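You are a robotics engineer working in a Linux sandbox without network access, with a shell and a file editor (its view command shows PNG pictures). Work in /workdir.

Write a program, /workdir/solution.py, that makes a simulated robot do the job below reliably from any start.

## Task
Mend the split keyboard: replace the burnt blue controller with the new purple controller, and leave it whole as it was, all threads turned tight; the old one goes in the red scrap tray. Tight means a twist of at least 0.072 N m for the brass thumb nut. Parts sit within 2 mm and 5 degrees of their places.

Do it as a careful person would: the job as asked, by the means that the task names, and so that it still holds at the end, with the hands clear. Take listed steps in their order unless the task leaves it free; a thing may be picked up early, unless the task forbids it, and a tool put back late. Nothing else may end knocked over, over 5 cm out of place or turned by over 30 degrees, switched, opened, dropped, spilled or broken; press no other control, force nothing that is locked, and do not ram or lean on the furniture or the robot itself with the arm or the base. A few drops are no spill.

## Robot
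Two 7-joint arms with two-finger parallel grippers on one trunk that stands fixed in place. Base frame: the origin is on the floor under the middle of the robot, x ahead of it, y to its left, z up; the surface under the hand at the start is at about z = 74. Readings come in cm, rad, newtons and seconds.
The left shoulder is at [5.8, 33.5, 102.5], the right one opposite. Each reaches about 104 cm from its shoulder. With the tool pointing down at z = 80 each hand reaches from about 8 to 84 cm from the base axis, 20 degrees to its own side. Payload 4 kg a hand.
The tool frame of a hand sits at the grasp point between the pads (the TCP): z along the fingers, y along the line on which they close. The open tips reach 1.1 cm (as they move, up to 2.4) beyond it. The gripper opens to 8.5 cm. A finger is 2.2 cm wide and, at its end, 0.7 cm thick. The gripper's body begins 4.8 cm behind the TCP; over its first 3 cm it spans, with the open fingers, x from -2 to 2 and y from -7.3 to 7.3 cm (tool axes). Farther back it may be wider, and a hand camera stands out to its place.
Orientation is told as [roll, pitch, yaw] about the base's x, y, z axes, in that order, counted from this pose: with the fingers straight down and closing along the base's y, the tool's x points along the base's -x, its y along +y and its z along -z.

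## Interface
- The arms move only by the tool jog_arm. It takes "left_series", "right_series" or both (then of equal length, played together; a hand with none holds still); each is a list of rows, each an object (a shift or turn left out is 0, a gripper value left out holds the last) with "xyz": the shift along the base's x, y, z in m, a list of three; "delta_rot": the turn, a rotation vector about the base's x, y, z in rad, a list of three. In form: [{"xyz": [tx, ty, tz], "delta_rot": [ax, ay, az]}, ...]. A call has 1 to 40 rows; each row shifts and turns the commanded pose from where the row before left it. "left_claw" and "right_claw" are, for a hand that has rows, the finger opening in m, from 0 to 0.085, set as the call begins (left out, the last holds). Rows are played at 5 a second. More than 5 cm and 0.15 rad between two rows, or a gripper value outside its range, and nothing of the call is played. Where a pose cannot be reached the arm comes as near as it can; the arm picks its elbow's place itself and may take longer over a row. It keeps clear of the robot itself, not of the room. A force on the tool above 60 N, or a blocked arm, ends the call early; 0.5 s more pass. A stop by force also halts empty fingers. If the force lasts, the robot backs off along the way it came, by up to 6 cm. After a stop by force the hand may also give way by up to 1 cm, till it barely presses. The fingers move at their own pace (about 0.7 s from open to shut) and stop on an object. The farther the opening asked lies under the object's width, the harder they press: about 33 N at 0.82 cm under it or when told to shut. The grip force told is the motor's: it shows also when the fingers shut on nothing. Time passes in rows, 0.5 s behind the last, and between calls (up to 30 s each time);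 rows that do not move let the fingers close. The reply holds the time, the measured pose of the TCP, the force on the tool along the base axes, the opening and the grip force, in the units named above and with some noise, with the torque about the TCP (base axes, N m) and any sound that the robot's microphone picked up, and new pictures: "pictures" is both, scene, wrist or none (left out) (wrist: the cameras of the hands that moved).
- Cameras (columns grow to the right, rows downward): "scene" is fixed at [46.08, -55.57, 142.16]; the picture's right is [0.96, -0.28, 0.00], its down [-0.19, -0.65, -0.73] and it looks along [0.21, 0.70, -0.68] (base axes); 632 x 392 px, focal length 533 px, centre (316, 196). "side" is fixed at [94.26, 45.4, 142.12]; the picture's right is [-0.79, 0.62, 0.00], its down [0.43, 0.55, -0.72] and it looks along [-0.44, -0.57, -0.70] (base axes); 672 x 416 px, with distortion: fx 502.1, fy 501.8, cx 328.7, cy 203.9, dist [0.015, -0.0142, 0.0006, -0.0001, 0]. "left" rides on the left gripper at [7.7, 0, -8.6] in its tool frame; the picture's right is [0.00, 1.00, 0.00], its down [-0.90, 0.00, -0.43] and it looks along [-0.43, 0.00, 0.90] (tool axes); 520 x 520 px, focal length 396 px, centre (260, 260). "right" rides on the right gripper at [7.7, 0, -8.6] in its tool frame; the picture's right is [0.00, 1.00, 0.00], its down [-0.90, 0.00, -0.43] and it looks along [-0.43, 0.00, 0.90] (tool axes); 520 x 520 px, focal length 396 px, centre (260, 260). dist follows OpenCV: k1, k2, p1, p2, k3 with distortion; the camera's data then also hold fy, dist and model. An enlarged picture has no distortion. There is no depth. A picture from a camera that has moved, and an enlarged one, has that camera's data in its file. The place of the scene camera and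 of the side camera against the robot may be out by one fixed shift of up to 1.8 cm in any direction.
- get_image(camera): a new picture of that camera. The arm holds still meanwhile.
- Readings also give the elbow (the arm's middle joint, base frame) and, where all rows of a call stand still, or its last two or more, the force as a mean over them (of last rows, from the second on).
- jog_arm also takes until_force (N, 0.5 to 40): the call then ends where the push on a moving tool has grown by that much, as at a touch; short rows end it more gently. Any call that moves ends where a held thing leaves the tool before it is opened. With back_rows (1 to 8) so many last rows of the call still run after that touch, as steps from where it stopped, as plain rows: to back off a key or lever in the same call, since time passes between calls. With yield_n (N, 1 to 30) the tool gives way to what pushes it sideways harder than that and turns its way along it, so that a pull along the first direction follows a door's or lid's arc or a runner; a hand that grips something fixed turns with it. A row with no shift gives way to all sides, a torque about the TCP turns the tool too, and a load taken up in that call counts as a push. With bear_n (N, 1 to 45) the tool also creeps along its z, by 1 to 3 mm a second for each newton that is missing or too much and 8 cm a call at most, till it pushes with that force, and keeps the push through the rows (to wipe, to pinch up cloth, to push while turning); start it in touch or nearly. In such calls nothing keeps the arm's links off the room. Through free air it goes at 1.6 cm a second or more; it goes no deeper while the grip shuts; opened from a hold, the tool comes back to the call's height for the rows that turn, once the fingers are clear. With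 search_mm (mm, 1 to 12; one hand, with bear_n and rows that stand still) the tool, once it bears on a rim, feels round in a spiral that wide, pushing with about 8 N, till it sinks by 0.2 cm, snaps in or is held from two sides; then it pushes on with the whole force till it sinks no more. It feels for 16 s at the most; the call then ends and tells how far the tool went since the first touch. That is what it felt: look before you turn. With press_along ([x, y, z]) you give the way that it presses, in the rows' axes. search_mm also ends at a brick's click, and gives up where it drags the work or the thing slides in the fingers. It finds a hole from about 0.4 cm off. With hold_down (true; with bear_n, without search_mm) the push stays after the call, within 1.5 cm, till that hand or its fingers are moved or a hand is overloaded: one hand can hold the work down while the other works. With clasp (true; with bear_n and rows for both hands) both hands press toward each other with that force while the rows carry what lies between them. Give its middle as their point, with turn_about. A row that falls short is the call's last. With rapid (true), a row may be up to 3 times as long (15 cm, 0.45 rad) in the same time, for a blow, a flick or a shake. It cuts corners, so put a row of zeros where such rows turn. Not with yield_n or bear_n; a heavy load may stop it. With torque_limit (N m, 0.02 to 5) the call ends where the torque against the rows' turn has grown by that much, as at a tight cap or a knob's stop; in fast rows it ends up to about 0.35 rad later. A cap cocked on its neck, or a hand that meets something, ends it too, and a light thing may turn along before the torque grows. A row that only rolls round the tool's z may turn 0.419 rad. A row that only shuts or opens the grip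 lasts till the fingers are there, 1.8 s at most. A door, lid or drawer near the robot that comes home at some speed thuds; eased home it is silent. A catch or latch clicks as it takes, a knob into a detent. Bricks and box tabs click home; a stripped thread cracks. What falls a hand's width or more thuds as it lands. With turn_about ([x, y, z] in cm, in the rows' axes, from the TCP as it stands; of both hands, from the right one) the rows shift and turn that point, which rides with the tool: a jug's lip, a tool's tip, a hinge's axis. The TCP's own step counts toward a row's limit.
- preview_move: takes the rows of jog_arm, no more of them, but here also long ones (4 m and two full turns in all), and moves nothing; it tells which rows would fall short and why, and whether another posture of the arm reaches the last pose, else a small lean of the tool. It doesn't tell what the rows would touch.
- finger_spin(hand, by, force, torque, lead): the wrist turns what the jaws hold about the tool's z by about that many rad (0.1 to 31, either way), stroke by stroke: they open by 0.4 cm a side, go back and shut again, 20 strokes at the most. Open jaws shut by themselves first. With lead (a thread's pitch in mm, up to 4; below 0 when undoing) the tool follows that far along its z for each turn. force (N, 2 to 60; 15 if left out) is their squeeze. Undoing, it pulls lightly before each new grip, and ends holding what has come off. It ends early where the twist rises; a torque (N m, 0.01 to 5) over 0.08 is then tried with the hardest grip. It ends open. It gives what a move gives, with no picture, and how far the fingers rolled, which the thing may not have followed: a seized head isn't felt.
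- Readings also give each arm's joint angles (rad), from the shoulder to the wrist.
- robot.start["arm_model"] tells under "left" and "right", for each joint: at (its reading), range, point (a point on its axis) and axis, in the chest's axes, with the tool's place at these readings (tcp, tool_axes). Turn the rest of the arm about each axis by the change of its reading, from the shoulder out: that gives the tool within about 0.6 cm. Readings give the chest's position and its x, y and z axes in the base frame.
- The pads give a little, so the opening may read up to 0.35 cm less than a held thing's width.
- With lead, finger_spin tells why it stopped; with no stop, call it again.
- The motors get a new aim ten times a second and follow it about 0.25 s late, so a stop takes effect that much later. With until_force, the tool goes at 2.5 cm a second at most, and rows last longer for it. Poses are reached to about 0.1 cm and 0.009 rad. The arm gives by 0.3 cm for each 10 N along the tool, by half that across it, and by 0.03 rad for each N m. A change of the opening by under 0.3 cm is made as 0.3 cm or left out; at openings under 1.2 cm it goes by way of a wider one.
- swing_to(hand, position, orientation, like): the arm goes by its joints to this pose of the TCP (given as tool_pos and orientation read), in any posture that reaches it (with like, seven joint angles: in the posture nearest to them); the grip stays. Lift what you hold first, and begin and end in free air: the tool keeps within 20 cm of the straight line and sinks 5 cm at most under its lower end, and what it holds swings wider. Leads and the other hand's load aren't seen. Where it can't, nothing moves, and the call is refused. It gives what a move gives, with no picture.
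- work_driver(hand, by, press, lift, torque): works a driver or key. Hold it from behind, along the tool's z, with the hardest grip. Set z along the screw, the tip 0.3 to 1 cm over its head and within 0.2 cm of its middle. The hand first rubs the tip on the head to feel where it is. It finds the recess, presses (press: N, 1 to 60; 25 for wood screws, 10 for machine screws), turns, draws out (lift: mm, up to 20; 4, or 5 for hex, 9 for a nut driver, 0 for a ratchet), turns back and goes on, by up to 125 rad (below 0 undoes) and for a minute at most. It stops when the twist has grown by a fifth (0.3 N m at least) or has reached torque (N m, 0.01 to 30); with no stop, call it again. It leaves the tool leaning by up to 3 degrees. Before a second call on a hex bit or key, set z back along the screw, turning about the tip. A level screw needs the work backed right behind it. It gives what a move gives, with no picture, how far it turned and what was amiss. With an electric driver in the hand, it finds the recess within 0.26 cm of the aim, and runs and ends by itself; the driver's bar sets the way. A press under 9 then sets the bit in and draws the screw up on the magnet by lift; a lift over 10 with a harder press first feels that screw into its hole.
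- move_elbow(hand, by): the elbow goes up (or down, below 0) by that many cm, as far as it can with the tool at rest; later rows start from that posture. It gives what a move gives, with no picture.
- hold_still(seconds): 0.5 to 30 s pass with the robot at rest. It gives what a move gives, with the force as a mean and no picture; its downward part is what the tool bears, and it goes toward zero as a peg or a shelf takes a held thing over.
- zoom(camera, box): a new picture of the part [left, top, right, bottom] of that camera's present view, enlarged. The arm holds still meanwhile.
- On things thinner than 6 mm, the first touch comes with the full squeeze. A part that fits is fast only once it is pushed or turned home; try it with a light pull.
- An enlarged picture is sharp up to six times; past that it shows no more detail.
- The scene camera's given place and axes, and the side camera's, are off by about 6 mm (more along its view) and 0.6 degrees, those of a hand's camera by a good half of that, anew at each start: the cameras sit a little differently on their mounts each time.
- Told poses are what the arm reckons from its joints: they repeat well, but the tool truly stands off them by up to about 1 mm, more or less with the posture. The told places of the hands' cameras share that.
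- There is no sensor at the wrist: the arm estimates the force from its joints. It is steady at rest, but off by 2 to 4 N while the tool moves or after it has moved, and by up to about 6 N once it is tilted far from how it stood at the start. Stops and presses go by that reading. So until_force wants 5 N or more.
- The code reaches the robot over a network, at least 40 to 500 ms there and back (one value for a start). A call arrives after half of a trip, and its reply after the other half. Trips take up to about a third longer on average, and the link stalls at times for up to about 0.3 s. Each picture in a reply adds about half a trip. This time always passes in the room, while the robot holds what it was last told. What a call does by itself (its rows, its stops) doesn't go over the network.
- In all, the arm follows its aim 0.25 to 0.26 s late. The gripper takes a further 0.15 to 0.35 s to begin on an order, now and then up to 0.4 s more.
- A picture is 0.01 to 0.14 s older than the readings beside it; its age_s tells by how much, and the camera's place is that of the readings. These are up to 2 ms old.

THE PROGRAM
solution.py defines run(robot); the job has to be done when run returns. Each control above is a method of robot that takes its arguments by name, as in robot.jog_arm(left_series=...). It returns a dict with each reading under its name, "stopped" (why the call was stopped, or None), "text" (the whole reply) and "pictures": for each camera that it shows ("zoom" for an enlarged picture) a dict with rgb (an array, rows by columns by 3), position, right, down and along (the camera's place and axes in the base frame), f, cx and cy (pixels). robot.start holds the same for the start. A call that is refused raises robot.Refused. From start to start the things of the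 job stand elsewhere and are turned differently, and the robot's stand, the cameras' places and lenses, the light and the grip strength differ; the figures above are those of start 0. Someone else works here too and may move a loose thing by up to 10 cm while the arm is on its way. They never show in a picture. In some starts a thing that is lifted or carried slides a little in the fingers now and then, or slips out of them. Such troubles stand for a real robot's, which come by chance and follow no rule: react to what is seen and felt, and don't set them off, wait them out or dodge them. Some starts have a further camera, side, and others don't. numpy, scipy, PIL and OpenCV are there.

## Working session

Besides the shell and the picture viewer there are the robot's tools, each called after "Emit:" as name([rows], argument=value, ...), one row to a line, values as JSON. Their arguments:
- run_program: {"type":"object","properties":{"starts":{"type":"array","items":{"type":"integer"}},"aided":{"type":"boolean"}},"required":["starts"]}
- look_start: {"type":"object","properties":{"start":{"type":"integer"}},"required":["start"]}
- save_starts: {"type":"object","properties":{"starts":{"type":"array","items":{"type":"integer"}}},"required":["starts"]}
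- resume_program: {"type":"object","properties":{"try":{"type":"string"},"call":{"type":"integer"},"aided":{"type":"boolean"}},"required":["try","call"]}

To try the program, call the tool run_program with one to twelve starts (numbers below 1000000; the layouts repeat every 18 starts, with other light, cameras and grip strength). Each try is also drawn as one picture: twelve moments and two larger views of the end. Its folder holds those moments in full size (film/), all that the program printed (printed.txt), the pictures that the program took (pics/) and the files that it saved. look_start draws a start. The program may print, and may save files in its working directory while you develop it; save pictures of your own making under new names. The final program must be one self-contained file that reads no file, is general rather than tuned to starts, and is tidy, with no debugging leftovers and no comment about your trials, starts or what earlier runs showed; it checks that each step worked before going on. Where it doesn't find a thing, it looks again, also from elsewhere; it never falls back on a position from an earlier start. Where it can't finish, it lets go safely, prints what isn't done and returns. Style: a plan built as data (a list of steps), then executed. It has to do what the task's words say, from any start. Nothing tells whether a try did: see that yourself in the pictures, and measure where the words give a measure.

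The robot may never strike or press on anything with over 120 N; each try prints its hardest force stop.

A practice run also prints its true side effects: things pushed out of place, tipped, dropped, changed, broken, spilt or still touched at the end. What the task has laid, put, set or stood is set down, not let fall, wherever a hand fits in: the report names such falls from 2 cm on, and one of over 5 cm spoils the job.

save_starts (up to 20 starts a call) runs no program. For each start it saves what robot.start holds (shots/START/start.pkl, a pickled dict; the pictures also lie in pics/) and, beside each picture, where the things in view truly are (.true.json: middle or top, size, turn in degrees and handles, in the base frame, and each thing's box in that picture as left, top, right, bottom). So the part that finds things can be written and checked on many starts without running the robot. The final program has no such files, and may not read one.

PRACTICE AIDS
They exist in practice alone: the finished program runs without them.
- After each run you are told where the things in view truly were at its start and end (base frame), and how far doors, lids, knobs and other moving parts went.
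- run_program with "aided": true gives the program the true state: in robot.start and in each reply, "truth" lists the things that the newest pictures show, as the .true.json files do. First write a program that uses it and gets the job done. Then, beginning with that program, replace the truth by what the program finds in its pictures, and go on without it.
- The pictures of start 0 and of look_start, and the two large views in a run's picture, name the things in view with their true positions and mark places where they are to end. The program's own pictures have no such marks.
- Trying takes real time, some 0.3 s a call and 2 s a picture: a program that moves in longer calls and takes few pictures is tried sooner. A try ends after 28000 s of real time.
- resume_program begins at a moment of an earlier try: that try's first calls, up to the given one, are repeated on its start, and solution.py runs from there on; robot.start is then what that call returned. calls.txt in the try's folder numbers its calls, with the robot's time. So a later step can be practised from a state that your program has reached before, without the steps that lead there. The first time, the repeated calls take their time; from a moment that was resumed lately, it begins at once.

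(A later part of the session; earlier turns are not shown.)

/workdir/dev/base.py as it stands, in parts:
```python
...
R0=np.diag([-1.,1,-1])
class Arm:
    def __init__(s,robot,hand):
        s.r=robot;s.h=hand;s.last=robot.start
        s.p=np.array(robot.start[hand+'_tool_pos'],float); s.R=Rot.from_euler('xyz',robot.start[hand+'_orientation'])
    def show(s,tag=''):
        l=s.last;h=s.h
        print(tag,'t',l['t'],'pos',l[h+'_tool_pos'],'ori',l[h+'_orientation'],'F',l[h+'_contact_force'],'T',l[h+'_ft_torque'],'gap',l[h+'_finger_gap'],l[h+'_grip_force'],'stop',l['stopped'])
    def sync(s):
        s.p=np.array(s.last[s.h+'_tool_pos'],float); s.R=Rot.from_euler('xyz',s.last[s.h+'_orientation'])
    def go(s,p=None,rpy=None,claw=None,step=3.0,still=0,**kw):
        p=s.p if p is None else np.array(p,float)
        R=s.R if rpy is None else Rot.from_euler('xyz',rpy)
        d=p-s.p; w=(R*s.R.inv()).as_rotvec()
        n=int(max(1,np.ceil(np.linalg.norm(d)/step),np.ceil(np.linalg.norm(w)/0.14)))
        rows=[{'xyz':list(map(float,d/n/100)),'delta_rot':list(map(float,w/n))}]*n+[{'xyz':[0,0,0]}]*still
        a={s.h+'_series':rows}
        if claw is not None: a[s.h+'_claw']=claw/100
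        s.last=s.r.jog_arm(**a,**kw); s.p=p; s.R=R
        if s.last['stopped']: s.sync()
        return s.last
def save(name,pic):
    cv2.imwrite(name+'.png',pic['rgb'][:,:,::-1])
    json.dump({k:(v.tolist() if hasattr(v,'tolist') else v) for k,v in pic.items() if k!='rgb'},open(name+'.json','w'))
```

Emit:
run_program(starts=[0], aided=true)

```text
start 0: the program ran to its end; ended at 11 s after 13 calls; force stops 0; side effects: none; picture: runs/002_start0/film.png
truly, at the start (base frame, cm): green acrylic guard middle [65.2, -5.2, 77.6], turned -90.0 degrees; new purple controller middle [64.1, -19.3, 75.0], turned -95.0 degrees; red display module middle [65.4, -5.2, 76.8], turned -90.0 degrees; brass thumb nut middle [68.4, -6.5, 78.3], turned -90.0 degrees; brass thumb nut middle [62.0, -3.9, 78.3], turned -90.0 degrees; burnt blue controller middle [66.0, -5.2, 75.9], turned -90.0 degrees; scrap top [60.5, 18.2, 74.4], turned -58.0 degrees; beige spares tray middle [67.1, -25.6, 74.6], turned -95.0 degrees; red scrap tray middle [60.5, 18.2, 75.1], turned -58.0 degrees; split keyboard half middle [64.0, 0.0, 76.3], turned -90.0 degrees
truly, at the end (base frame, cm): green acrylic guard middle [65.2, -5.2, 77.6], turned -90.0 degrees; new purple controller middle [64.1, -19.3, 75.0], turned -95.0 degrees; red display module middle [65.4, -5.2, 76.8], turned -90.0 degrees; brass thumb nut middle [68.4, -6.5, 78.3], turned -90.0 degrees; brass thumb nut middle [62.0, -3.9, 78.3], turned -90.0 degrees; burnt blue controller middle [66.0, -5.2, 75.9], turned -90.0 degrees; scrap top [60.5, 18.2, 74.4], turned -58.0 degrees; beige spares tray middle [67.1, -25.6, 74.6], turned -95.0 degrees; split keyboard half middle [64.0, 0.0, 76.3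], turned -90.0 degrees; split keyboard leaflet middle [94.4, -4.1, 87.3], turned -92.0 degrees; red scrap tray middle [60.5, 18.2, 75.1], turned -58.0 degrees; yellow duster middle [64.3, 50.6, 76.7], its own corners [[66.1, 46.4, 74.5], [75.8, 50.3, 74.5], [68.3, 44.2, 74.5], [53.0, 51.2, 74.1]], 25% lying open; blue cloth basket middle [68.0, 51.0, 75.7], turned -90.0 degrees
[{'name': 'green acrylic guard', 'centre': [65.2, -5.2, 77.6], 'size': [3.8, 7.8, 0.3], 'yaw': -90.0, 'tilt': 0, 'foot_top_z': [77.5, 77.8]}, {'name': 'new purple controller', 'centre': [64.1, -19.3, 75.0], 'size': [1.8, 3.3, 1.1], 'yaw': -95.0, 'tilt': 0, 'foot_top_z': [74.4, 75.5]}, {'name': 'red display module', 'centre': [65.4, -5.2, 76.8], 'size': [1.4, 3.8, 1.0], 'yaw': -90.0, 'tilt': 0, 'foot_top_z': [76.3, 77.3]}, {'name': 'brass thumb nut', 'centre': [68.4, -6.5, 78.3], 'size': [1.6, 1.6, 1.1], 'yaw': -90.0, 'tilt': 0, 'foot_top_z': [77.8, 78.9]}, {'name': 'brass thumb nut', 'centre': [62.0, -3.9, 78.3], 'size': [1.6, 1.6, 1.1], 'yaw': -90.0, 'tilt': 0, 'foot_top_z': [77.8, 78.9]}, {'name': 'burnt blue controller', 'centre': [66.0, -5.2, 75.9], 'size': [1.8, 3.3, 1.1], 'yaw': -90.0, 'tilt': 0, 'foot_top_z': [75.3, 76.4]}, {'name': 'scrap', 'top': [60.5, 18.2, 74.4], 'size': [10.4, 8.4], 'yaw': -58.0}, {'name': 'beige spares tray', 'centre': [67.1, -25.6, 74.6], 'size': [21.0, 17.0, 1.2], 'yaw': -95.0, 'tilt': 0, 'foot_top_z': [74.0, 75.2]}, {'name': 'red scrap tray', 'centre': [60.5, 18.2, 75.1], 'size': [11.0, 9.0, 2.2], 'yaw': -58.0, 'tilt': 0, 'foot_top_z': [74.0, 76.2]}, {'name': 'split keyboard half', 'centre': [64.0, 0.0, 76.3], 'size': [15.2, 11.2, 4.7], 'yaw': -90.0, 'tilt': 0, 'foot_top_z': [74.0, 78.7]}]
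 t 5.0 pos [56.07, -0.08, 104.95] ori [0.003, -0.702, -0.005] F [0.3, -0.7, 1.0] T [0.26, 0.22, 0.0] gap 8.52 0.0 stop None
2.00 times; it has an f, cx and cy of its own
2.00 times; it has an f, cx and cy of its own
2.00 times; it has an f, cx and cy of its own
2.00 times; it has an f, cx and cy of its own
 t 8.0 pos [64.04, -4.99, 88.04] ori [0.004, -0.002, 0.002] F [-1.5, 0.7, -0.2] T [0.13, -0.26, 0.03] gap 8.52 1.2 stop None
 t 10.8 pos [64.18, -19.21, 83.99] ori [0.0, -0.004, 0.0] F [-1.2, -0.1, -1.1] T [0.1, -0.12, 0.14] gap 8.52 0.1 stop None
```

```bash
cd /workdir; ls -R runs/002_start0; cat runs/002_start0/calls.txt; cat runs/002_start0/*z*.json
```

```text
runs/002_start0:
calls.txt
ct.json
ct.png
ctz.json
ctz.png
film
film.png
kb.json
kb.png
kbz.json
kbz.png
leaf.json
leaf.png
leafz0.json
leafz0.png
leafz1.json
leafz1.png
leafz2.json
leafz2.png
leafz3.json
leafz3.png
pics
printed.txt
solution.py

runs/002_start0/film:
00_0s.png
01_0s.png
02_5s.png
03_5s.png
04_5s.png
05_5s.png
06_11s.png
07_11s.png
08_11s.png
09_11s.png
10_11s.png
11_11s.png

runs/002_start0/pics:
000_left.json
000_left.png
000_right.json
000_right.png
000_scene.json
000_scene.png
000_side.json
000_side.png
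004_right.json
004_right.png
005_zoom.json
005_zoom.png
006_zoom.json
006_zoom.png
007_zoom.json
007_zoom.png
008_zoom.json
008_zoom.png
010_right.json
010_right.png
011_zoom.json
011_zoom.png
014_right.json
014_right.png
015_zoom.json
015_zoom.png
1 1.8 s jog_arm
2 5.0 s jog_arm
3 5.1 s get_image
4 5.3 s zoom
5 5.5 s zoom
6 5.7 s zoom
7 5.9 s zoom
8 8.0 s jog_arm
9 8.2 s get_image
10 8.4 s zoom
11 10.8 s jog_arm
12 11.0 s get_image
13 11.2 s zoom
{"position": [56.37, -19.25, 92.56], "right": [0.0006, 1.0, -0.0006], "down": [0.9002, -0.0002, 0.4355], "along": [0.4355, -0.0008, -0.9002], "f": 1718.0, "cx": 260.0, "cy": 260.0, "age_s": 0.02}{"position": [56.22, -5.1, 96.48], "right": [0.0006, 1.0, -0.0006], "down": [0.9007, -0.0003, 0.4345], "along": [0.4345, -0.0007, -0.9007], "f": 1030.8, "cx": 260.0, "cy": 260.0, "age_s": 0.02}{"position": [44.54, -0.09, 106.5], "right": [0.0034, 1.0, 0.0031], "down": [0.4105, -0.0042, 0.9118], "along": [0.9119, -0.0018, -0.4106], "f": 792.9, "cx": 520.0, "cy": 260.0, "age_s": 0.019}{"position": [44.54, -0.08, 106.51], "right": [0.0034, 1.0, 0.0031], "down": [0.4105, -0.0042, 0.9119], "along": [0.9119, -0.0018, -0.4105], "f": 792.9, "cx": 0.0, "cy": 260.0, "age_s": 0.043}{"position": [44.54, -0.08, 106.51], "right": [0.0034, 1.0, 0.0031], "down": [0.4105, -0.0042, 0.9119], "along": [0.9119, -0.0018, -0.4105], "f": 792.9, "cx": 520.0, "cy": 0.0, "age_s": 0.03}{"position": [44.54, -0.08, 106.5], "right": [0.0034, 1.0, 0.0031], "down": [0.4105, -0.0042, 0.9119], "along": [0.9119, -0.0018, -0.4105], "f": 792.9, "cx": 0.0, "cy": 0.0, "age_s": 0.031}
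```

View /workdir/runs/002_start0/leaf.png

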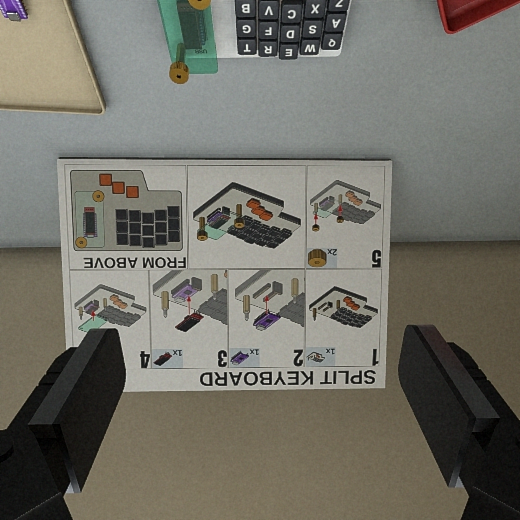

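```bash
cd /workdir; cat > dev/mont.py <<'E'
import sys,cv2,numpy as np
# mont.py out cols scale rot files...
out,cols,sc,rot=sys.argv[1],int(sys.argv[2]),float(sys.argv[3]),int(sys.argv[4])
ims=[cv2.imread(f) for f in sys.argv[5:]]
ims=[cv2.resize(i,None,fx=sc,fy=sc,interpolation=cv2.INTER_CUBIC if sc>1 else cv2.INTER_AREA) for i in ims]
if rot: ims=[np.ascontiguousarray(i[::-1,::-1]) for i in ims]
h=max(i.shape[0] for i in ims);w=max(i.shape[1] for i in ims)
rows=-(-len(ims)//cols)
M=np.zeros((rows*h,cols*w,3),np.uint8)
for k,i in enumerate(ims):
    if len(ims)>1: cv2.putText(i,'/'.join(sys.argv[5+k].split('/')[-2:])[-34:-4],(3,12),0,0.4,(0,255,255),1)
    M[k//cols*h:k//cols*h+i.shape[0],k%cols*w:k%cols*w+i.shape[1]]=i
cv2.imwrite(out,M)
E
cd runs/002_start0; python3 ../../dev/mont.py /tmp/m.png 2 1.3 1 kb.png kbz.png ct.png ctz.png
```

```text
(no output)
```

View /tmp/m.png

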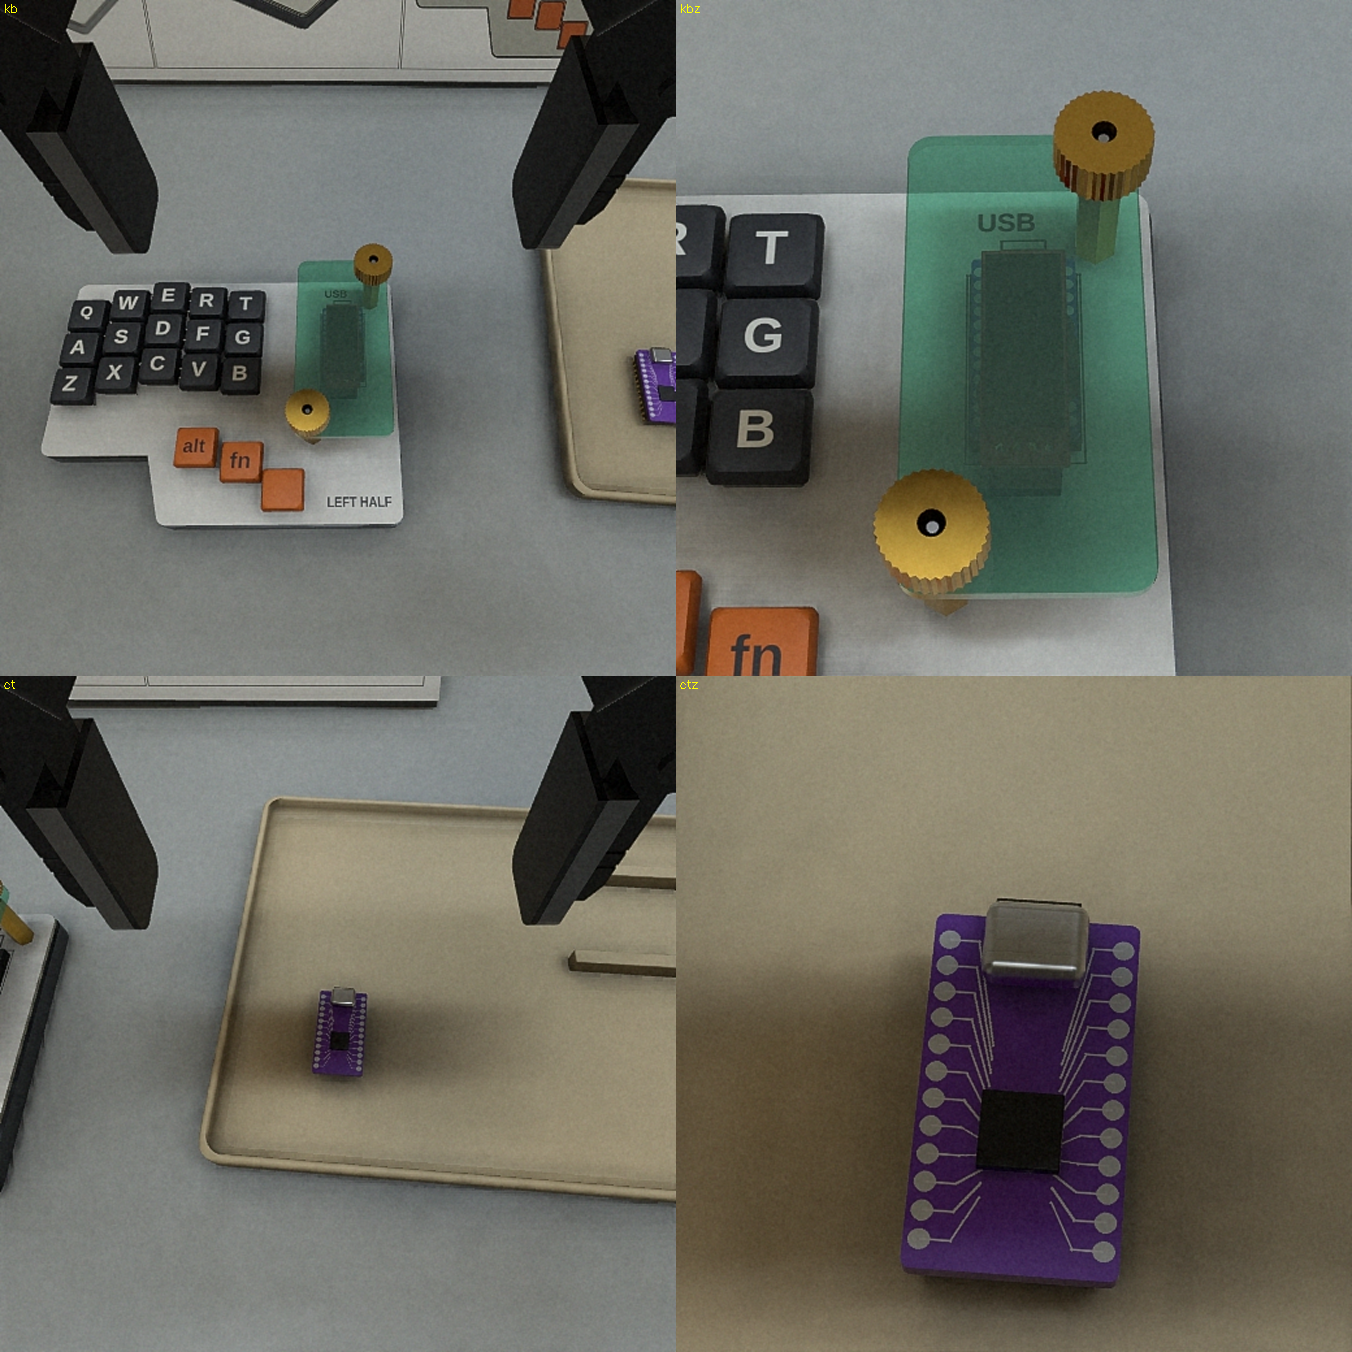

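```bash
cd /workdir; cat dev/base.py > solution.py; cat >> solution.py <<'E'
def zoom_at(robot,cam,pic,P,half,name):
    d=np.array(P)-np.array(pic['position'])
    z=d@np.array(pic['along']); u=pic['cx']+pic['f']*(d@np.array(pic['right']))/z; v=pic['cy']+pic['f']*(d@np.array(pic['down']))/z
    h=half*pic['f']/z
    r=robot.zoom(camera=cam,box=[int(max(0,u-h)),int(max(0,v-h)),int(min(520,u+h)),int(min(520,v+h))]); save(name,r['pictures']['zoom'])
def run(robot):
    T={t['name']:t for t in robot.start['truth']}
    kb=np.array(T['split keyboard half']['centre'])
    a=Arm(robot,'right'); b=Arm(robot,'left')
    b.go([40,45,105])
    a.go([kb[0]-8,kb[1],105],[0,-0.7,0]); a.show()
    for i,box in enumerate([[300,265,390,375],[225,265,310,375],[145,265,230,375],[65,265,155,375],[300,160,390,272],[185,160,310,272],[65,160,190,272]]):
        r=robot.zoom(camera='right',box=box); save(f'leafz{i}',r['pictures']['zoom'])
    c=np.array(T['red display module']['centre'])
    # view from the right side (-y), low angle
    a.go([kb[0],kb[1]-12,92],[0,0,np.pi/2]); a.show()
    a.go([c[0],c[1]-5,86],[0,-0.6,np.pi/2],pictures='wrist'); a.show()
    p=a.last['pictures']['right']; save('s1',p); zoom_at(robot,'right',p,c,5,'s1z')
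    a.go([c[0],c[1]-5,81],[0,-0.85,np.pi/2],pictures='wrist'); a.show()
    p=a.last['pictures']['right']; save('s2',p); zoom_at(robot,'right',p,c,5,'s2z')
    n=np.array(T['new purple controller']['centre'])
    a.go([n[0],n[1]-5,80],[0,-0.85,np.pi/2],pictures='wrist'); a.show()
    p=a.last['pictures']['right']; save('s3',p); zoom_at(robot,'right',p,n,2.5,'s3z')
    a.go([n[0],n[1]-5,90],[0,0,np.pi/2])
    a.go([n[0],n[1]-5,90],[0,0,0],pictures='wrist')
    save('tray',a.last['pictures']['right'])
    a.go([c[0]-8,c[1],88],[0,-0.8,0])
    a.go([c[0]-7,c[1],82],[0,-0.8,0],pictures='wrist'); a.show()
    p=a.last['pictures']['right']; save('s4',p); zoom_at(robot,'right',p,c,4,'s4z')
E
```

```text
(no output)
```

Emit:
run_program(starts=[0], aided=true)

```text
start 0: the program crashed; ended at 14 s after 16 calls; force stops 0; side effects: none; picture: runs/003_start0/film.png
truly, at the start (base frame, cm): green acrylic guard middle [65.2, -5.2, 77.6], turned -90.0 degrees; new purple controller middle [64.1, -19.3, 75.0], turned -95.0 degrees; red display module middle [65.4, -5.2, 76.8], turned -90.0 degrees; brass thumb nut middle [68.4, -6.5, 78.3], turned -90.0 degrees; brass thumb nut middle [62.0, -3.9, 78.3], turned -90.0 degrees; burnt blue controller middle [66.0, -5.2, 75.9], turned -90.0 degrees; scrap top [60.5, 18.2, 74.4], turned -58.0 degrees; beige spares tray middle [67.1, -25.6, 74.6], turned -95.0 degrees; red scrap tray middle [60.5, 18.2, 75.1], turned -58.0 degrees; split keyboard half middle [64.0, 0.0, 76.3], turned -90.0 degrees
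truly, at the end (base frame, cm): green acrylic guard middle [65.2, -5.2, 77.6], turned -90.0 degrees; new purple controller middle [64.1, -19.3, 75.0], turned -95.0 degrees; red display module middle [65.4, -5.2, 76.8], turned -90.0 degrees; brass thumb nut middle [68.4, -6.5, 78.3], turned -90.0 degrees; brass thumb nut middle [62.0, -3.9, 78.3], turned -90.0 degrees; burnt blue controller middle [66.0, -5.2, 75.9], turned -90.0 degrees; scrap top [60.5, 18.2, 74.4], turned -58.0 degrees; split keyboard half middle [64.0, 0.0, 76.3], turned -90.0 degrees; beige spares tray middle [67.1, -25.6, 74.6], turned -95.0 degrees; red scrap tray middle [60.5, 18.2, 75.1], turned -58.0 degrees; split keyboard leaflet middle [94.4, -4.1, 87.3], turned -92.0 degrees; yellow duster middle [64.3, 50.6, 76.7], its own corners [[66.1, 46.4, 74.5], [75.8, 50.3, 74.5], [68.3, 44.2, 74.5], [53.0, 51.2, 74.1]], 25% lying open; blue cloth basket middle [68.0, 51.0, 75.7], turned -90.0 degrees
 t 5.0 pos [55.96, 0.13, 105.0] ori [0.005, -0.7, -0.003] F [1.3, -0.3, -0.1] T [0.14, 0.24, -0.08] gap 8.52 0.0 stop None
 t 9.9 pos [61.68, -8.41, 95.82] ori [-0.116, -0.198, 1.119] F [-0.2, 0.4, -1.1] T [0.03, -0.15, 0.08] gap 8.52 0.0 stop None
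 t 11.5 pos [62.76, -6.93, 90.96] ori [0.138, -0.637, 1.009] F [-0.2, -1.0, -1.1] T [0.35, 0.16, 0.26] gap 8.52 0.0 stop None
 t 12.6 pos [62.72, -6.94, 90.33] ori [0.154, -0.654, 0.992] F [-0.2, -0.9, -1.0] T [0.46, 0.24, 0.23] gap 8.52 0.1 stop None
 t 13.8 pos [62.69, -7.46, 90.22] ori [0.154, -0.654, 0.992] F [0.1, -0.1, -1.3] T [0.37, 0.28, 0.14] gap 8.52 0.0 stop None
Traceback (most recent call last):
  File "solution.py", line 49, in run
    p=a.last['pictures']['right']; save('s3',p); zoom_at(robot,'right',p,n,2.5,'s3z')
                                                 ~~~~~~~^^^^^^^^^^^^^^^^^^^^^^^^^^^^^
  File "solution.py", line 31, in zoom_at
    r=robot.zoom(camera=cam,box=[int(max(0,u-h)),int(max(0,v-h)),int(min(520,u+h)),int(min(520,v+h))]); save(name,r['pictures']['zoom'])
Refused: -16 is not a number from 0 to 520
```

```bash
cd /workdir/runs/003_start0; python3 ../../dev/mont.py /tmp/m.png 4 0.9 1 leafz[0-6].png s1z.png
```

```text
(no output)
```

View /tmp/m.png

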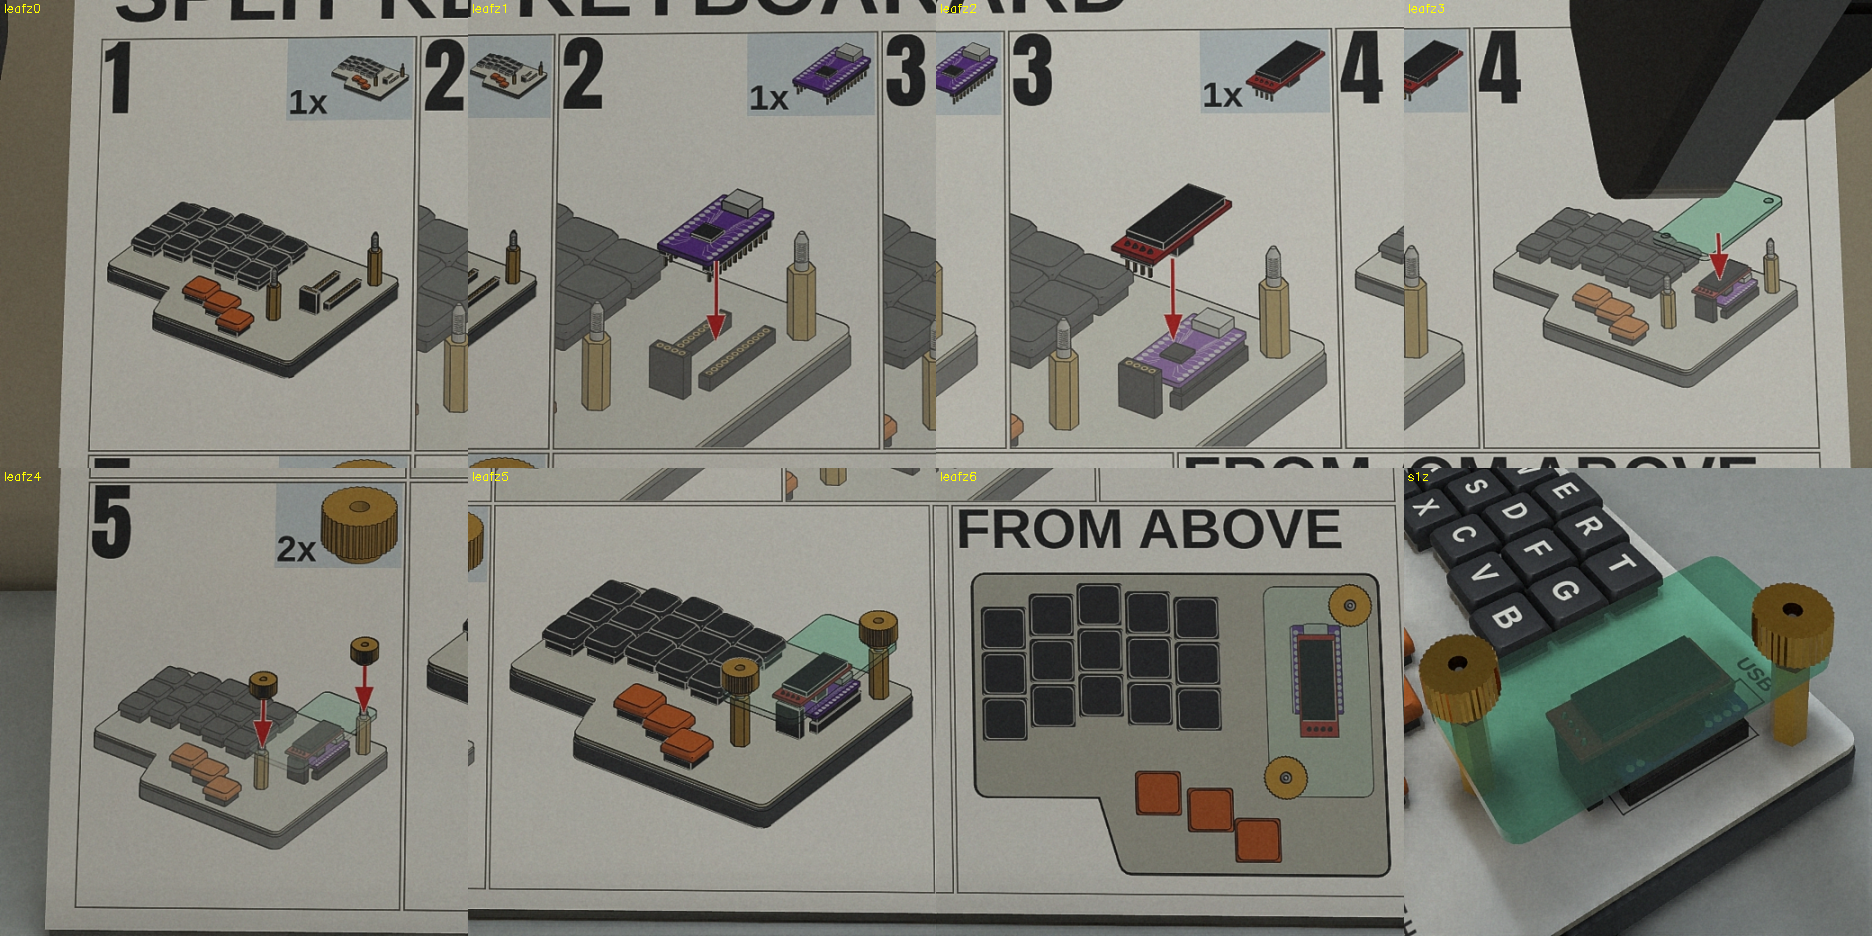

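```bash
cd /workdir; cat >> dev/base.py <<'E'
def zoom_at(robot,cam,pic,P,half,name):
    d=np.array(P)-np.array(pic['position'])
    z=d@np.array(pic['along']); u=pic['cx']+pic['f']*(d@np.array(pic['right']))/z; v=pic['cy']+pic['f']*(d@np.array(pic['down']))/z
    h=int(min(260,half*pic['f']/z)); u=int(np.clip(u,h,520-h)); v=int(np.clip(v,h,520-h))
    r=robot.zoom(camera=cam,box=[u-h,v-h,u+h,v+h]); save(name,r['pictures']['zoom']); return r
E
cat dev/base.py > solution.py; cat >> solution.py <<'E'
def run(robot):
    T={t['name']:t for t in robot.start['truth']}
    kb=np.array(T['split keyboard half']['centre'])
    a=Arm(robot,'right'); b=Arm(robot,'left')
    a.go([48,-10,80]); a.show('at 48 -10 80')
    for i in range(2): a.last=robot.hold_still(seconds=1); a.show('still')
    for d in ([.05,0,0],[.05,0,0],[.05,0,0],[-.05,0,0],[-.05,0,0],[-.05,0,0],[0,.02,0],[0,.02,0],[0,.02,0],[0,-.02,0],[0,-.02,0],[0,-.02,0],[0,0,0],[5,0,0],[-5,0,0],[0,5,0],[0,-5,0],[0,0,5],[0,0,-5]):
        a.go(a.p+d); a.show(str(np.round(a.p,2)))
    for g in (0,1.6,2.6,3.8,5,8.5):
        a.go([48,-10,77.5],claw=g,still=5,pictures='wrist'); save(f'f{g}',a.last['pictures']['right']); a.show('gap')
        a.go([48,-10,74.5],step=0.1,until_force=6); a.show('touch'); print(a.last['text'].split('\n')[0:2])
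        a.last=robot.hold_still(seconds=0.5); a.show('still')
        a.go(a.p+[0,0,1.0]); a.show('up1')
    a.go([45,-35,100])
    c=np.array(T['red display module']['centre'])
    b.go([c[0],c[1]-3,92],[0,0,np.pi/2]); b.show()
    b.go([c[0],c[1]-5,81],[0,-0.85,np.pi/2],pictures='wrist'); b.show()
    p=b.last['pictures']['left']; save('s2',p); zoom_at(robot,'left',p,c,4.5,'s2z')
    n=np.array(T['new purple controller']['centre'])
    b.go([n[0],n[1]-3,81],[0,-0.7,np.pi/2],pictures='wrist'); b.show()
    p=b.last['pictures']['left']; save('s3',p); zoom_at(robot,'left',p,n,2.2,'s3z')
E
```

```text
(no output)
```

Emit:
run_program(starts=[0], aided=true)

```text
start 0: the program ran to its end; ended at 81 s after 52 calls; force stops 0; side effects: none; picture: runs/004_start0/film.png
truly, at the start (base frame, cm): green acrylic guard middle [65.2, -5.2, 77.6], turned -90.0 degrees; new purple controller middle [64.1, -19.3, 75.0], turned -95.0 degrees; red display module middle [65.4, -5.2, 76.8], turned -90.0 degrees; brass thumb nut middle [68.4, -6.5, 78.3], turned -90.0 degrees; brass thumb nut middle [62.0, -3.9, 78.3], turned -90.0 degrees; burnt blue controller middle [66.0, -5.2, 75.9], turned -90.0 degrees; scrap top [60.5, 18.2, 74.4], turned -58.0 degrees; beige spares tray middle [67.1, -25.6, 74.6], turned -95.0 degrees; red scrap tray middle [60.5, 18.2, 75.1], turned -58.0 degrees; split keyboard half middle [64.0, 0.0, 76.3], turned -90.0 degrees
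truly, at the end (base frame, cm): green acrylic guard middle [65.2, -5.2, 77.6], turned -90.0 degrees; new purple controller middle [64.1, -19.3, 75.0], turned -95.0 degrees; red display module middle [65.4, -5.2, 76.8], turned -90.0 degrees; brass thumb nut middle [68.4, -6.5, 78.3], turned -90.0 degrees; brass thumb nut middle [62.0, -3.9, 78.3], turned -90.0 degrees; burnt blue controller middle [66.0, -5.2, 75.9], turned -90.0 degrees; scrap top [60.5, 18.2, 74.4], turned -58.0 degrees; split keyboard half middle [64.0, 0.0, 76.3], turned -90.0 degrees; beige spares tray middle [67.1, -25.6, 74.6], turned -95.0 degrees; split keyboard leaflet middle [94.4, -4.1, 87.3], turned -92.0 degrees; red scrap tray middle [60.5, 18.2, 75.1], turned -58.0 degrees
-10.01, 77.45] ori [-0.002, 0.002, 0.0] F [0.0, 0.1, 0.4] T [0.09, 0.13, 0.03] gap 3.8 0.0 stop None
touch t 51.1 pos [47.99, -9.96, 76.25] ori [-0.002, 0.003, 0.0] F [-0.6, -0.1, 1.9] T [0.17, 0.07, 0.05] gap 3.8 0.0 stop stopped in row 16 (right hand): the force on the tool changed by as much as was asked; the commanded pose now lies on the row's line, as far along as the tool got
['t: 51.1', 'left_tool_pos: [42.19, 18.29, 108.94]']
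still t 52.2 pos [48.0, -9.96, 76.25] ori [-0.002, 0.002, 0.0] F [-0.4, 0.1, 1.6] T [0.16, 0.09, 0.03] gap 3.8 0.0 stop None
up1 t 53.0 pos [48.03, -9.99, 77.24] ori [-0.002, 0.002, 0.0] F [-0.6, 0.3, 0.2] T [0.07, -0.08, 0.01] gap 3.8 0.0 stop None
gap t 54.9 pos [48.01, -9.99, 77.49] ori [-0.002, 0.002, 0.0] F [-0.6, 0.6, 0.1] T [0.08, -0.06, 0.0] gap 5.0 0.2 stop None
touch t 59.3 pos [47.99, -9.96, 76.08] ori [0.0, 0.002, 0.0] F [-1.0, 0.5, 0.3] T [-0.05, -0.15, -0.05] gap 5.0 0.1 stop stopped in row 19 (right hand): the force on the tool changed by as much as was asked; the commanded pose now lies on the row's line, as far along as the tool got
['t: 59.3', 'left_tool_pos: [42.19, 18.29, 108.94]']
still t 60.4 pos [48.0, -9.96, 76.08] ori [0.0, 0.002, 0.0] F [-0.8, 0.7, -0.1] T [-0.04, -0.15, -0.04] gap 5.0 0.1 stop None
up1 t 61.2 pos [47.96, -10.02, 77.01] ori [-0.002, 0.002, 0.0] F [-1.0, 0.6, 0.1] T [-0.02, -0.16, -0.09] gap 5.0 0.0 stop None
gap t 63.1 pos [48.03, -10.03, 77.43] ori [-0.002, 0.002, 0.0] F [-1.2, 0.4, -1.2] T [0.04, -0.13, -0.08] gap 8.48 0.1 stop None
touch t 69.5 pos [48.06, -10.04, 75.07] ori [0.0, 0.002, 0.0] F [-1.5, -0.5, 0.7] T [0.0, -0.28, 0.02] gap 8.52 0.3 stop stopped in row 28 (right hand): the force on the tool changed by as much as was asked; the commanded pose now lies on the row's line, as far along as the tool got
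['t: 69.5', 'left_tool_pos: [42.19, 18.29, 108.94]']
still t 70.6 pos [48.07, -10.03, 75.07] ori [0.0, 0.002, 0.0] F [-1.4, -0.3, 0.4] T [-0.02, -0.27, 0.03] gap 8.52 0.3 stop None
up1 t 71.4 pos [48.02, -10.0, 76.1] ori [0.0, 0.002, 0.0] F [-0.5, 0.8, -1.2] T [-0.11, -0.17, 0.06] gap 8.48 0.1 stop None
 t 78.2 pos [64.19, -6.91, 92.73] ori [-0.003, 0.005, 1.494] F [-2.2, -0.2, 0.9] T [0.01, -0.37, 0.16] gap 8.52 0.0 stop None
 t 79.4 pos [64.14, -6.82, 92.52] ori [-0.009, -0.009, 1.496] F [0.8, -0.2, 1.2] T [0.01, -0.02, 0.15] gap 8.52 0.0 stop None
 t 80.6 pos [63.89, -7.89, 92.49] ori [-0.014, 0.009, 1.496] F [-0.4, 1.5, 2.2] T [-0.16, -0.24, 0.05] gap 8.52 0.0 stop None
```

```bash
cd /workdir/runs/004_start0; cut -c1-150 printed.txt | grep -v "^\['t" | head -42; python3 ../../dev/mont.py /tmp/m.png 3 0.8 1 f0.png f1.6.png f3.8.png s2.png s2z.png film/11*
```

```text
at 48 -10 80 t 2.4 pos [48.02, -10.0, 79.95] ori [-0.003, 0.002, 0.0] F [-0.6, -0.5, 0.3] T [0.14, -0.05, 0.08] gap 8.52 0.1 stop None
still t 4.1 pos [48.03, -10.0, 80.04] ori [0.0, 0.0, 0.0] F [-0.5, -0.4, 0.2] T [0.16, -0.02, 0.07] gap 8.52 0.0 stop None
still t 5.7 pos [48.03, -10.0, 80.03] ori [0.0, 0.0, 0.0] F [-0.4, -0.4, 0.3] T [0.17, -0.01, 0.08] gap 8.52 0.0 stop None
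[ 48.05 -10.    80.  ] t 6.5 pos [48.04, -9.92, 80.01] ori [0.0, 0.0, 0.0] F [-0.4, -0.5, 0.0] T [0.19, -0.05, 0.04] gap 8.52 0.0 stop None
[ 48.1 -10.   80. ] t 7.3 pos [48.16, -9.95, 80.04] ori [0.0, 0.0, 0.0] F [-0.6, -0.1, 0.0] T [0.1, -0.07, 0.06] gap 8.52 0.1 stop None
[ 48.15 -10.    80.  ] t 8.2 pos [48.15, -9.95, 80.03] ori [0.0, 0.0, 0.0] F [-0.6, -0.1, 0.0] T [0.11, -0.08, 0.06] gap 8.52 0.2 stop None
[ 48.1 -10.   80. ] t 9.0 pos [48.15, -9.95, 80.04] ori [0.0, 0.0, 0.0] F [-0.6, -0.1, 0.0] T [0.11, -0.09, 0.07] gap 8.52 0.0 stop None
[ 48.05 -10.    80.  ] t 9.8 pos [48.05, -9.93, 80.01] ori [0.0, 0.0, 0.0] F [-0.6, -0.3, -0.4] T [0.1, -0.07, 0.12] gap 8.52 0.1 stop None
[ 48. -10.  80.] t 10.7 pos [48.05, -9.93, 80.01] ori [0.0, 0.0, 0.0] F [-0.6, -0.3, -0.3] T [0.13, -0.05, 0.13] gap 8.52 0.0 stop None
[48.   -9.98 80.  ] t 11.5 pos [48.05, -9.93, 80.01] ori [0.0, 0.0, 0.0] F [-0.6, -0.2, -0.3] T [0.11, -0.07, 0.13] gap 8.52 0.0 stop None
[48.   -9.96 80.  ] t 12.3 pos [48.05, -9.93, 80.01] ori [0.0, 0.0, 0.0] F [-0.6, -0.2, -0.4] T [0.1, -0.06, 0.11] gap 8.52 0.1 stop None
[48.   -9.94 80.  ] t 13.2 pos [48.05, -9.93, 80.01] ori [0.0, 0.0, 0.0] F [-0.6, -0.2, -0.3] T [0.12, -0.05, 0.11] gap 8.52 0.1 stop None
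[48.   -9.96 80.  ] t 14.0 pos [48.05, -9.93, 80.01] ori [0.0, 0.0, 0.0] F [-0.6, -0.2, -0.3] T [0.09, -0.06, 0.1] gap 8.52 0.0 stop None
[48.   -9.98 80.  ] t 14.8 pos [48.05, -9.93, 80.01] ori [0.0, 0.0, 0.0] F [-0.5, -0.2, -0.3] T [0.1, -0.03, 0.11] gap 8.52 0.0 stop None
[ 48. -10.  80.] t 15.6 pos [48.05, -9.93, 80.01] ori [0.0, 0.0, 0.0] F [-0.6, -0.2, -0.3] T [0.11, -0.05, 0.11] gap 8.52 0.1 stop None
[ 48. -10.  80.] t 16.5 pos [48.05, -9.93, 80.01] ori [0.0, 0.0, 0.0] F [-0.5, -0.2, -0.3] T [0.1, -0.04, 0.1] gap 8.52 0.1 stop None
[ 53. -10.  80.] t 17.5 pos [52.97, -10.01, 80.0] ori [0.0, 0.005, 0.0] F [-1.7, 0.8, -1.4] T [-0.04, -0.22, 0.14] gap 8.52 0.0 stop None
[ 48. -10.  80.] t 18.6 pos [48.03, -9.98, 80.09] ori [0.0, -0.002, 0.0] F [0.0, -0.5, 0.3] T [0.21, 0.05, 0.02] gap 8.52 0.1 stop None
[48. -5. 80.] t 19.7 pos [48.02, -4.96, 80.04] ori [-0.004, 0.002, -0.002] F [-0.5, 0.2, -1.0] T [0.08, -0.06, 0.06] gap 8.52 0.0 stop None
[ 48. -10.  80.] t 20.7 pos [48.03, -9.89, 80.06] ori [0.002, 0.0, 0.0] F [-1.0, 0.1, 0.6] T [0.21, -0.26, 0.08] gap 8.52 0.1 stop None
[ 48. -10.  85.] t 21.7 pos [48.03, -10.03, 85.08] ori [0.0, 0.0, -0.002] F [-0.3, -0.2, -0.3] T [0.12, 0.02, -0.01] gap 8.52 0.1 stop None
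[ 48. -10.  80.] t 22.7 pos [47.96, -9.94, 79.98] ori [-0.002, 0.002, 0.0] F [-0.7, -0.2, 0.3] T [0.3, -0.08, 0.09] gap 8.52 0.1 stop None
gap t 24.8 pos [47.97, -9.96, 77.58] ori [-0.002, 0.003, 0.0] F [-0.2, 0.0, -0.1] T [0.12, 0.13, -0.05] gap 0.0 25.9 stop None
touch t 28.8 pos [47.96, -9.92, 76.39] ori [-0.002, 0.003, 0.0] F [-1.0, 0.1, 0.4] T [-0.01, 0.1, -0.08] gap 0.0 26.4 stop stopped in row 16 (right ha
still t 29.9 pos [47.98, -9.91, 76.39] ori [-0.002, 0.003, 0.0] F [-0.7, 0.2, 0.0] T [0.02, 0.12, -0.09] gap 0.0 27.0 stop None
up1 t 30.7 pos [48.07, -9.98, 77.34] ori [-0.002, 0.003, 0.0] F [-1.0, 0.5, -0.9] T [0.01, -0.02, 0.05] gap 0.0 26.7 stop None
gap t 32.5 pos [47.99, -10.05, 77.5] ori [-0.002, 0.003, 0.0] F [-0.7, 0.6, -0.4] T [0.01, 0.04, 0.03] gap 1.6 0.0 stop None
touch t 36.1 pos [48.03, -10.04, 76.41] ori [-0.002, 0.003, 0.0] F [-0.6, 0.3, 0.5] T [0.0, -0.02, 0.28] gap 1.6 0.1 stop stopped in row 14 (right han
still t 37.2 pos [48.05, -10.04, 76.41] ori [-0.002, 0.003, 0.0] F [-0.6, 0.4, 0.7] T [-0.01, -0.02, 0.28] gap 1.6 0.1 stop None
up1 t 38.1 pos [48.07, -10.06, 77.43] ori [-0.002, 0.003, 0.0] F [0.1, 0.5, -1.2] T [-0.03, 0.02, 0.21] gap 1.6 0.1 stop None
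gap t 39.9 pos [48.07, -10.05, 77.43] ori [-0.002, 0.003, 0.0] F [0.1, 0.4, -1.4] T [-0.02, 0.02, 0.21] gap 2.6 0.0 stop None
touch t 43.5 pos [48.02, -10.03, 76.38] ori [-0.002, 0.003, 0.0] F [0.5, 0.2, 1.1] T [-0.07, 0.12, 0.26] gap 2.6 0.1 stop stopped in row 14 (right han
still t 44.6 pos [48.02, -10.03, 76.38] ori [-0.002, 0.003, 0.0] F [0.6, 0.4, 0.9] T [-0.1, 0.13, 0.26] gap 2.6 0.0 stop None
up1 t 45.4 pos [48.04, -10.05, 77.34] ori [-0.002, 0.002, 0.0] F [0.1, 0.3, 0.6] T [0.06, 0.13, -0.01] gap 2.6 0.1 stop None
gap t 47.3 pos [48.03, -10.01, 77.45] ori [-0.002, 0.002, 0.0] F [0.0, 0.1, 0.4] T [0.09, 0.13, 0.03] gap 3.8 0.0 stop None
touch t 51.1 pos [47.99, -9.96, 76.25] ori [-0.002, 0.003, 0.0] F [-0.6, -0.1, 1.9] T [0.17, 0.07, 0.05] gap 3.8 0.0 stop stopped in row 16 (right han
still t 52.2 pos [48.0, -9.96, 76.25] ori [-0.002, 0.002, 0.0] F [-0.4, 0.1, 1.6] T [0.16, 0.09, 0.03] gap 3.8 0.0 stop None
up1 t 53.0 pos [48.03, -9.99, 77.24] ori [-0.002, 0.002, 0.0] F [-0.6, 0.3, 0.2] T [0.07, -0.08, 0.01] gap 3.8 0.0 stop None
gap t 54.9 pos [48.01, -9.99, 77.49] ori [-0.002, 0.002, 0.0] F [-0.6, 0.6, 0.1] T [0.08, -0.06, 0.0] gap 5.0 0.2 stop None
touch t 59.3 pos [47.99, -9.96, 76.08] ori [0.0, 0.002, 0.0] F [-1.0, 0.5, 0.3] T [-0.05, -0.15, -0.05] gap 5.0 0.1 stop stopped in row 19 (right hand
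still t 60.4 pos [48.0, -9.96, 76.08] ori [0.0, 0.002, 0.0] F [-0.8, 0.7, -0.1] T [-0.04, -0.15, -0.04] gap 5.0 0.1 stop None
up1 t 61.2 pos [47.96, -10.02, 77.01] ori [-0.002, 0.002, 0.0] F [-1.0, 0.6, 0.1] T [-0.02, -0.16, -0.09] gap 5.0 0.0 stop None
```

View /tmp/m.png

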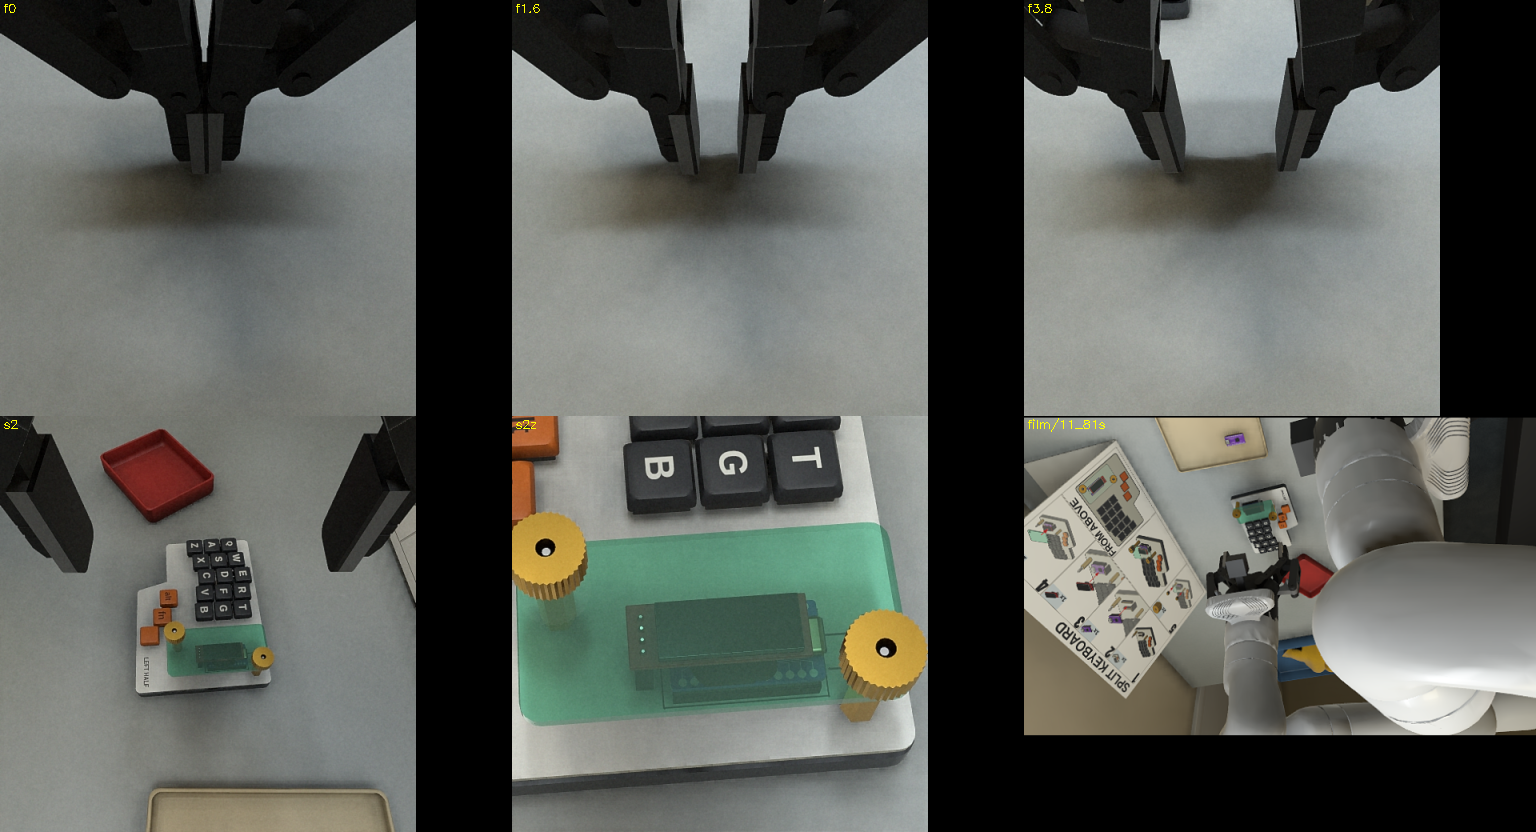

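```bash
cd /workdir; python3 - <<'E'
s=open('dev/base.py').read()
s=s.replace("""l[h+'_grip_force'],'stop',l['stopped'])""","""l[h+'_grip_force'],'j7',l[h+'_joint angles'][6],extra(l))""")
s=s.replace("class Arm:","""def extra(l):
    return ' | '.join(x for x in l['text'].split('\\n') if not x.startswith(('t:','left_','right_','chest')))
class Arm:""")
s=s.replace("def save(","""    def fine(s,p,rpy=None,tol=0.03,n=5):
        p=np.array(p,float); s.go(p,rpy,still=1)
        for i in range(n):
            e=p-np.array(s.last[s.h+'_tool_pos'])
            if np.abs(e).max()<=tol: break
            s.go(s.p+0.8*e,still=1)
def save(""")
open('dev/base.py','w').write(s)
E
cat dev/base.py > solution.py; cat >> solution.py <<'E'
def run(robot):
    T={t['name']:t for t in robot.start['truth']}
    kb=np.array(T['split keyboard half']['centre']); kb[2]=0
    a=Arm(robot,'right'); b=Arm(robot,'left')
    b.go([40,40,105])
    n=kb+[-2,-3.9,0]
    a.go(n+[0,0,84],claw=3)
    a.fine(n+[0,0,80.4]); a.show('at nut')
    r=robot.get_image(camera='right'); zoom_at(robot,'right',r['pictures']['right'],n+[0,0,78.5],2.5,'n0')
    for i in range(4):
        a.last=robot.finger_spin(hand='right',by=-20,lead=-0.7); a.show('spin'); print({k:v for k,v in a.last.items() if not k.startswith(('left','right','text','chest'))})
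        r=robot.get_image(camera='right'); zoom_at(robot,'right',r['pictures']['right'],n+[0,0,78.5],2.5,f'n{i+1}')
        if a.last['right_grip_force']>5: break
    a.sync()
    a.go(a.p+[0,0,2],pictures='wrist'); a.show('lift')
    zoom_at(robot,'right',a.last['pictures']['right'],n+[0,0,79.5],2.5,f'nl')
E
```

```text
(no output)
```

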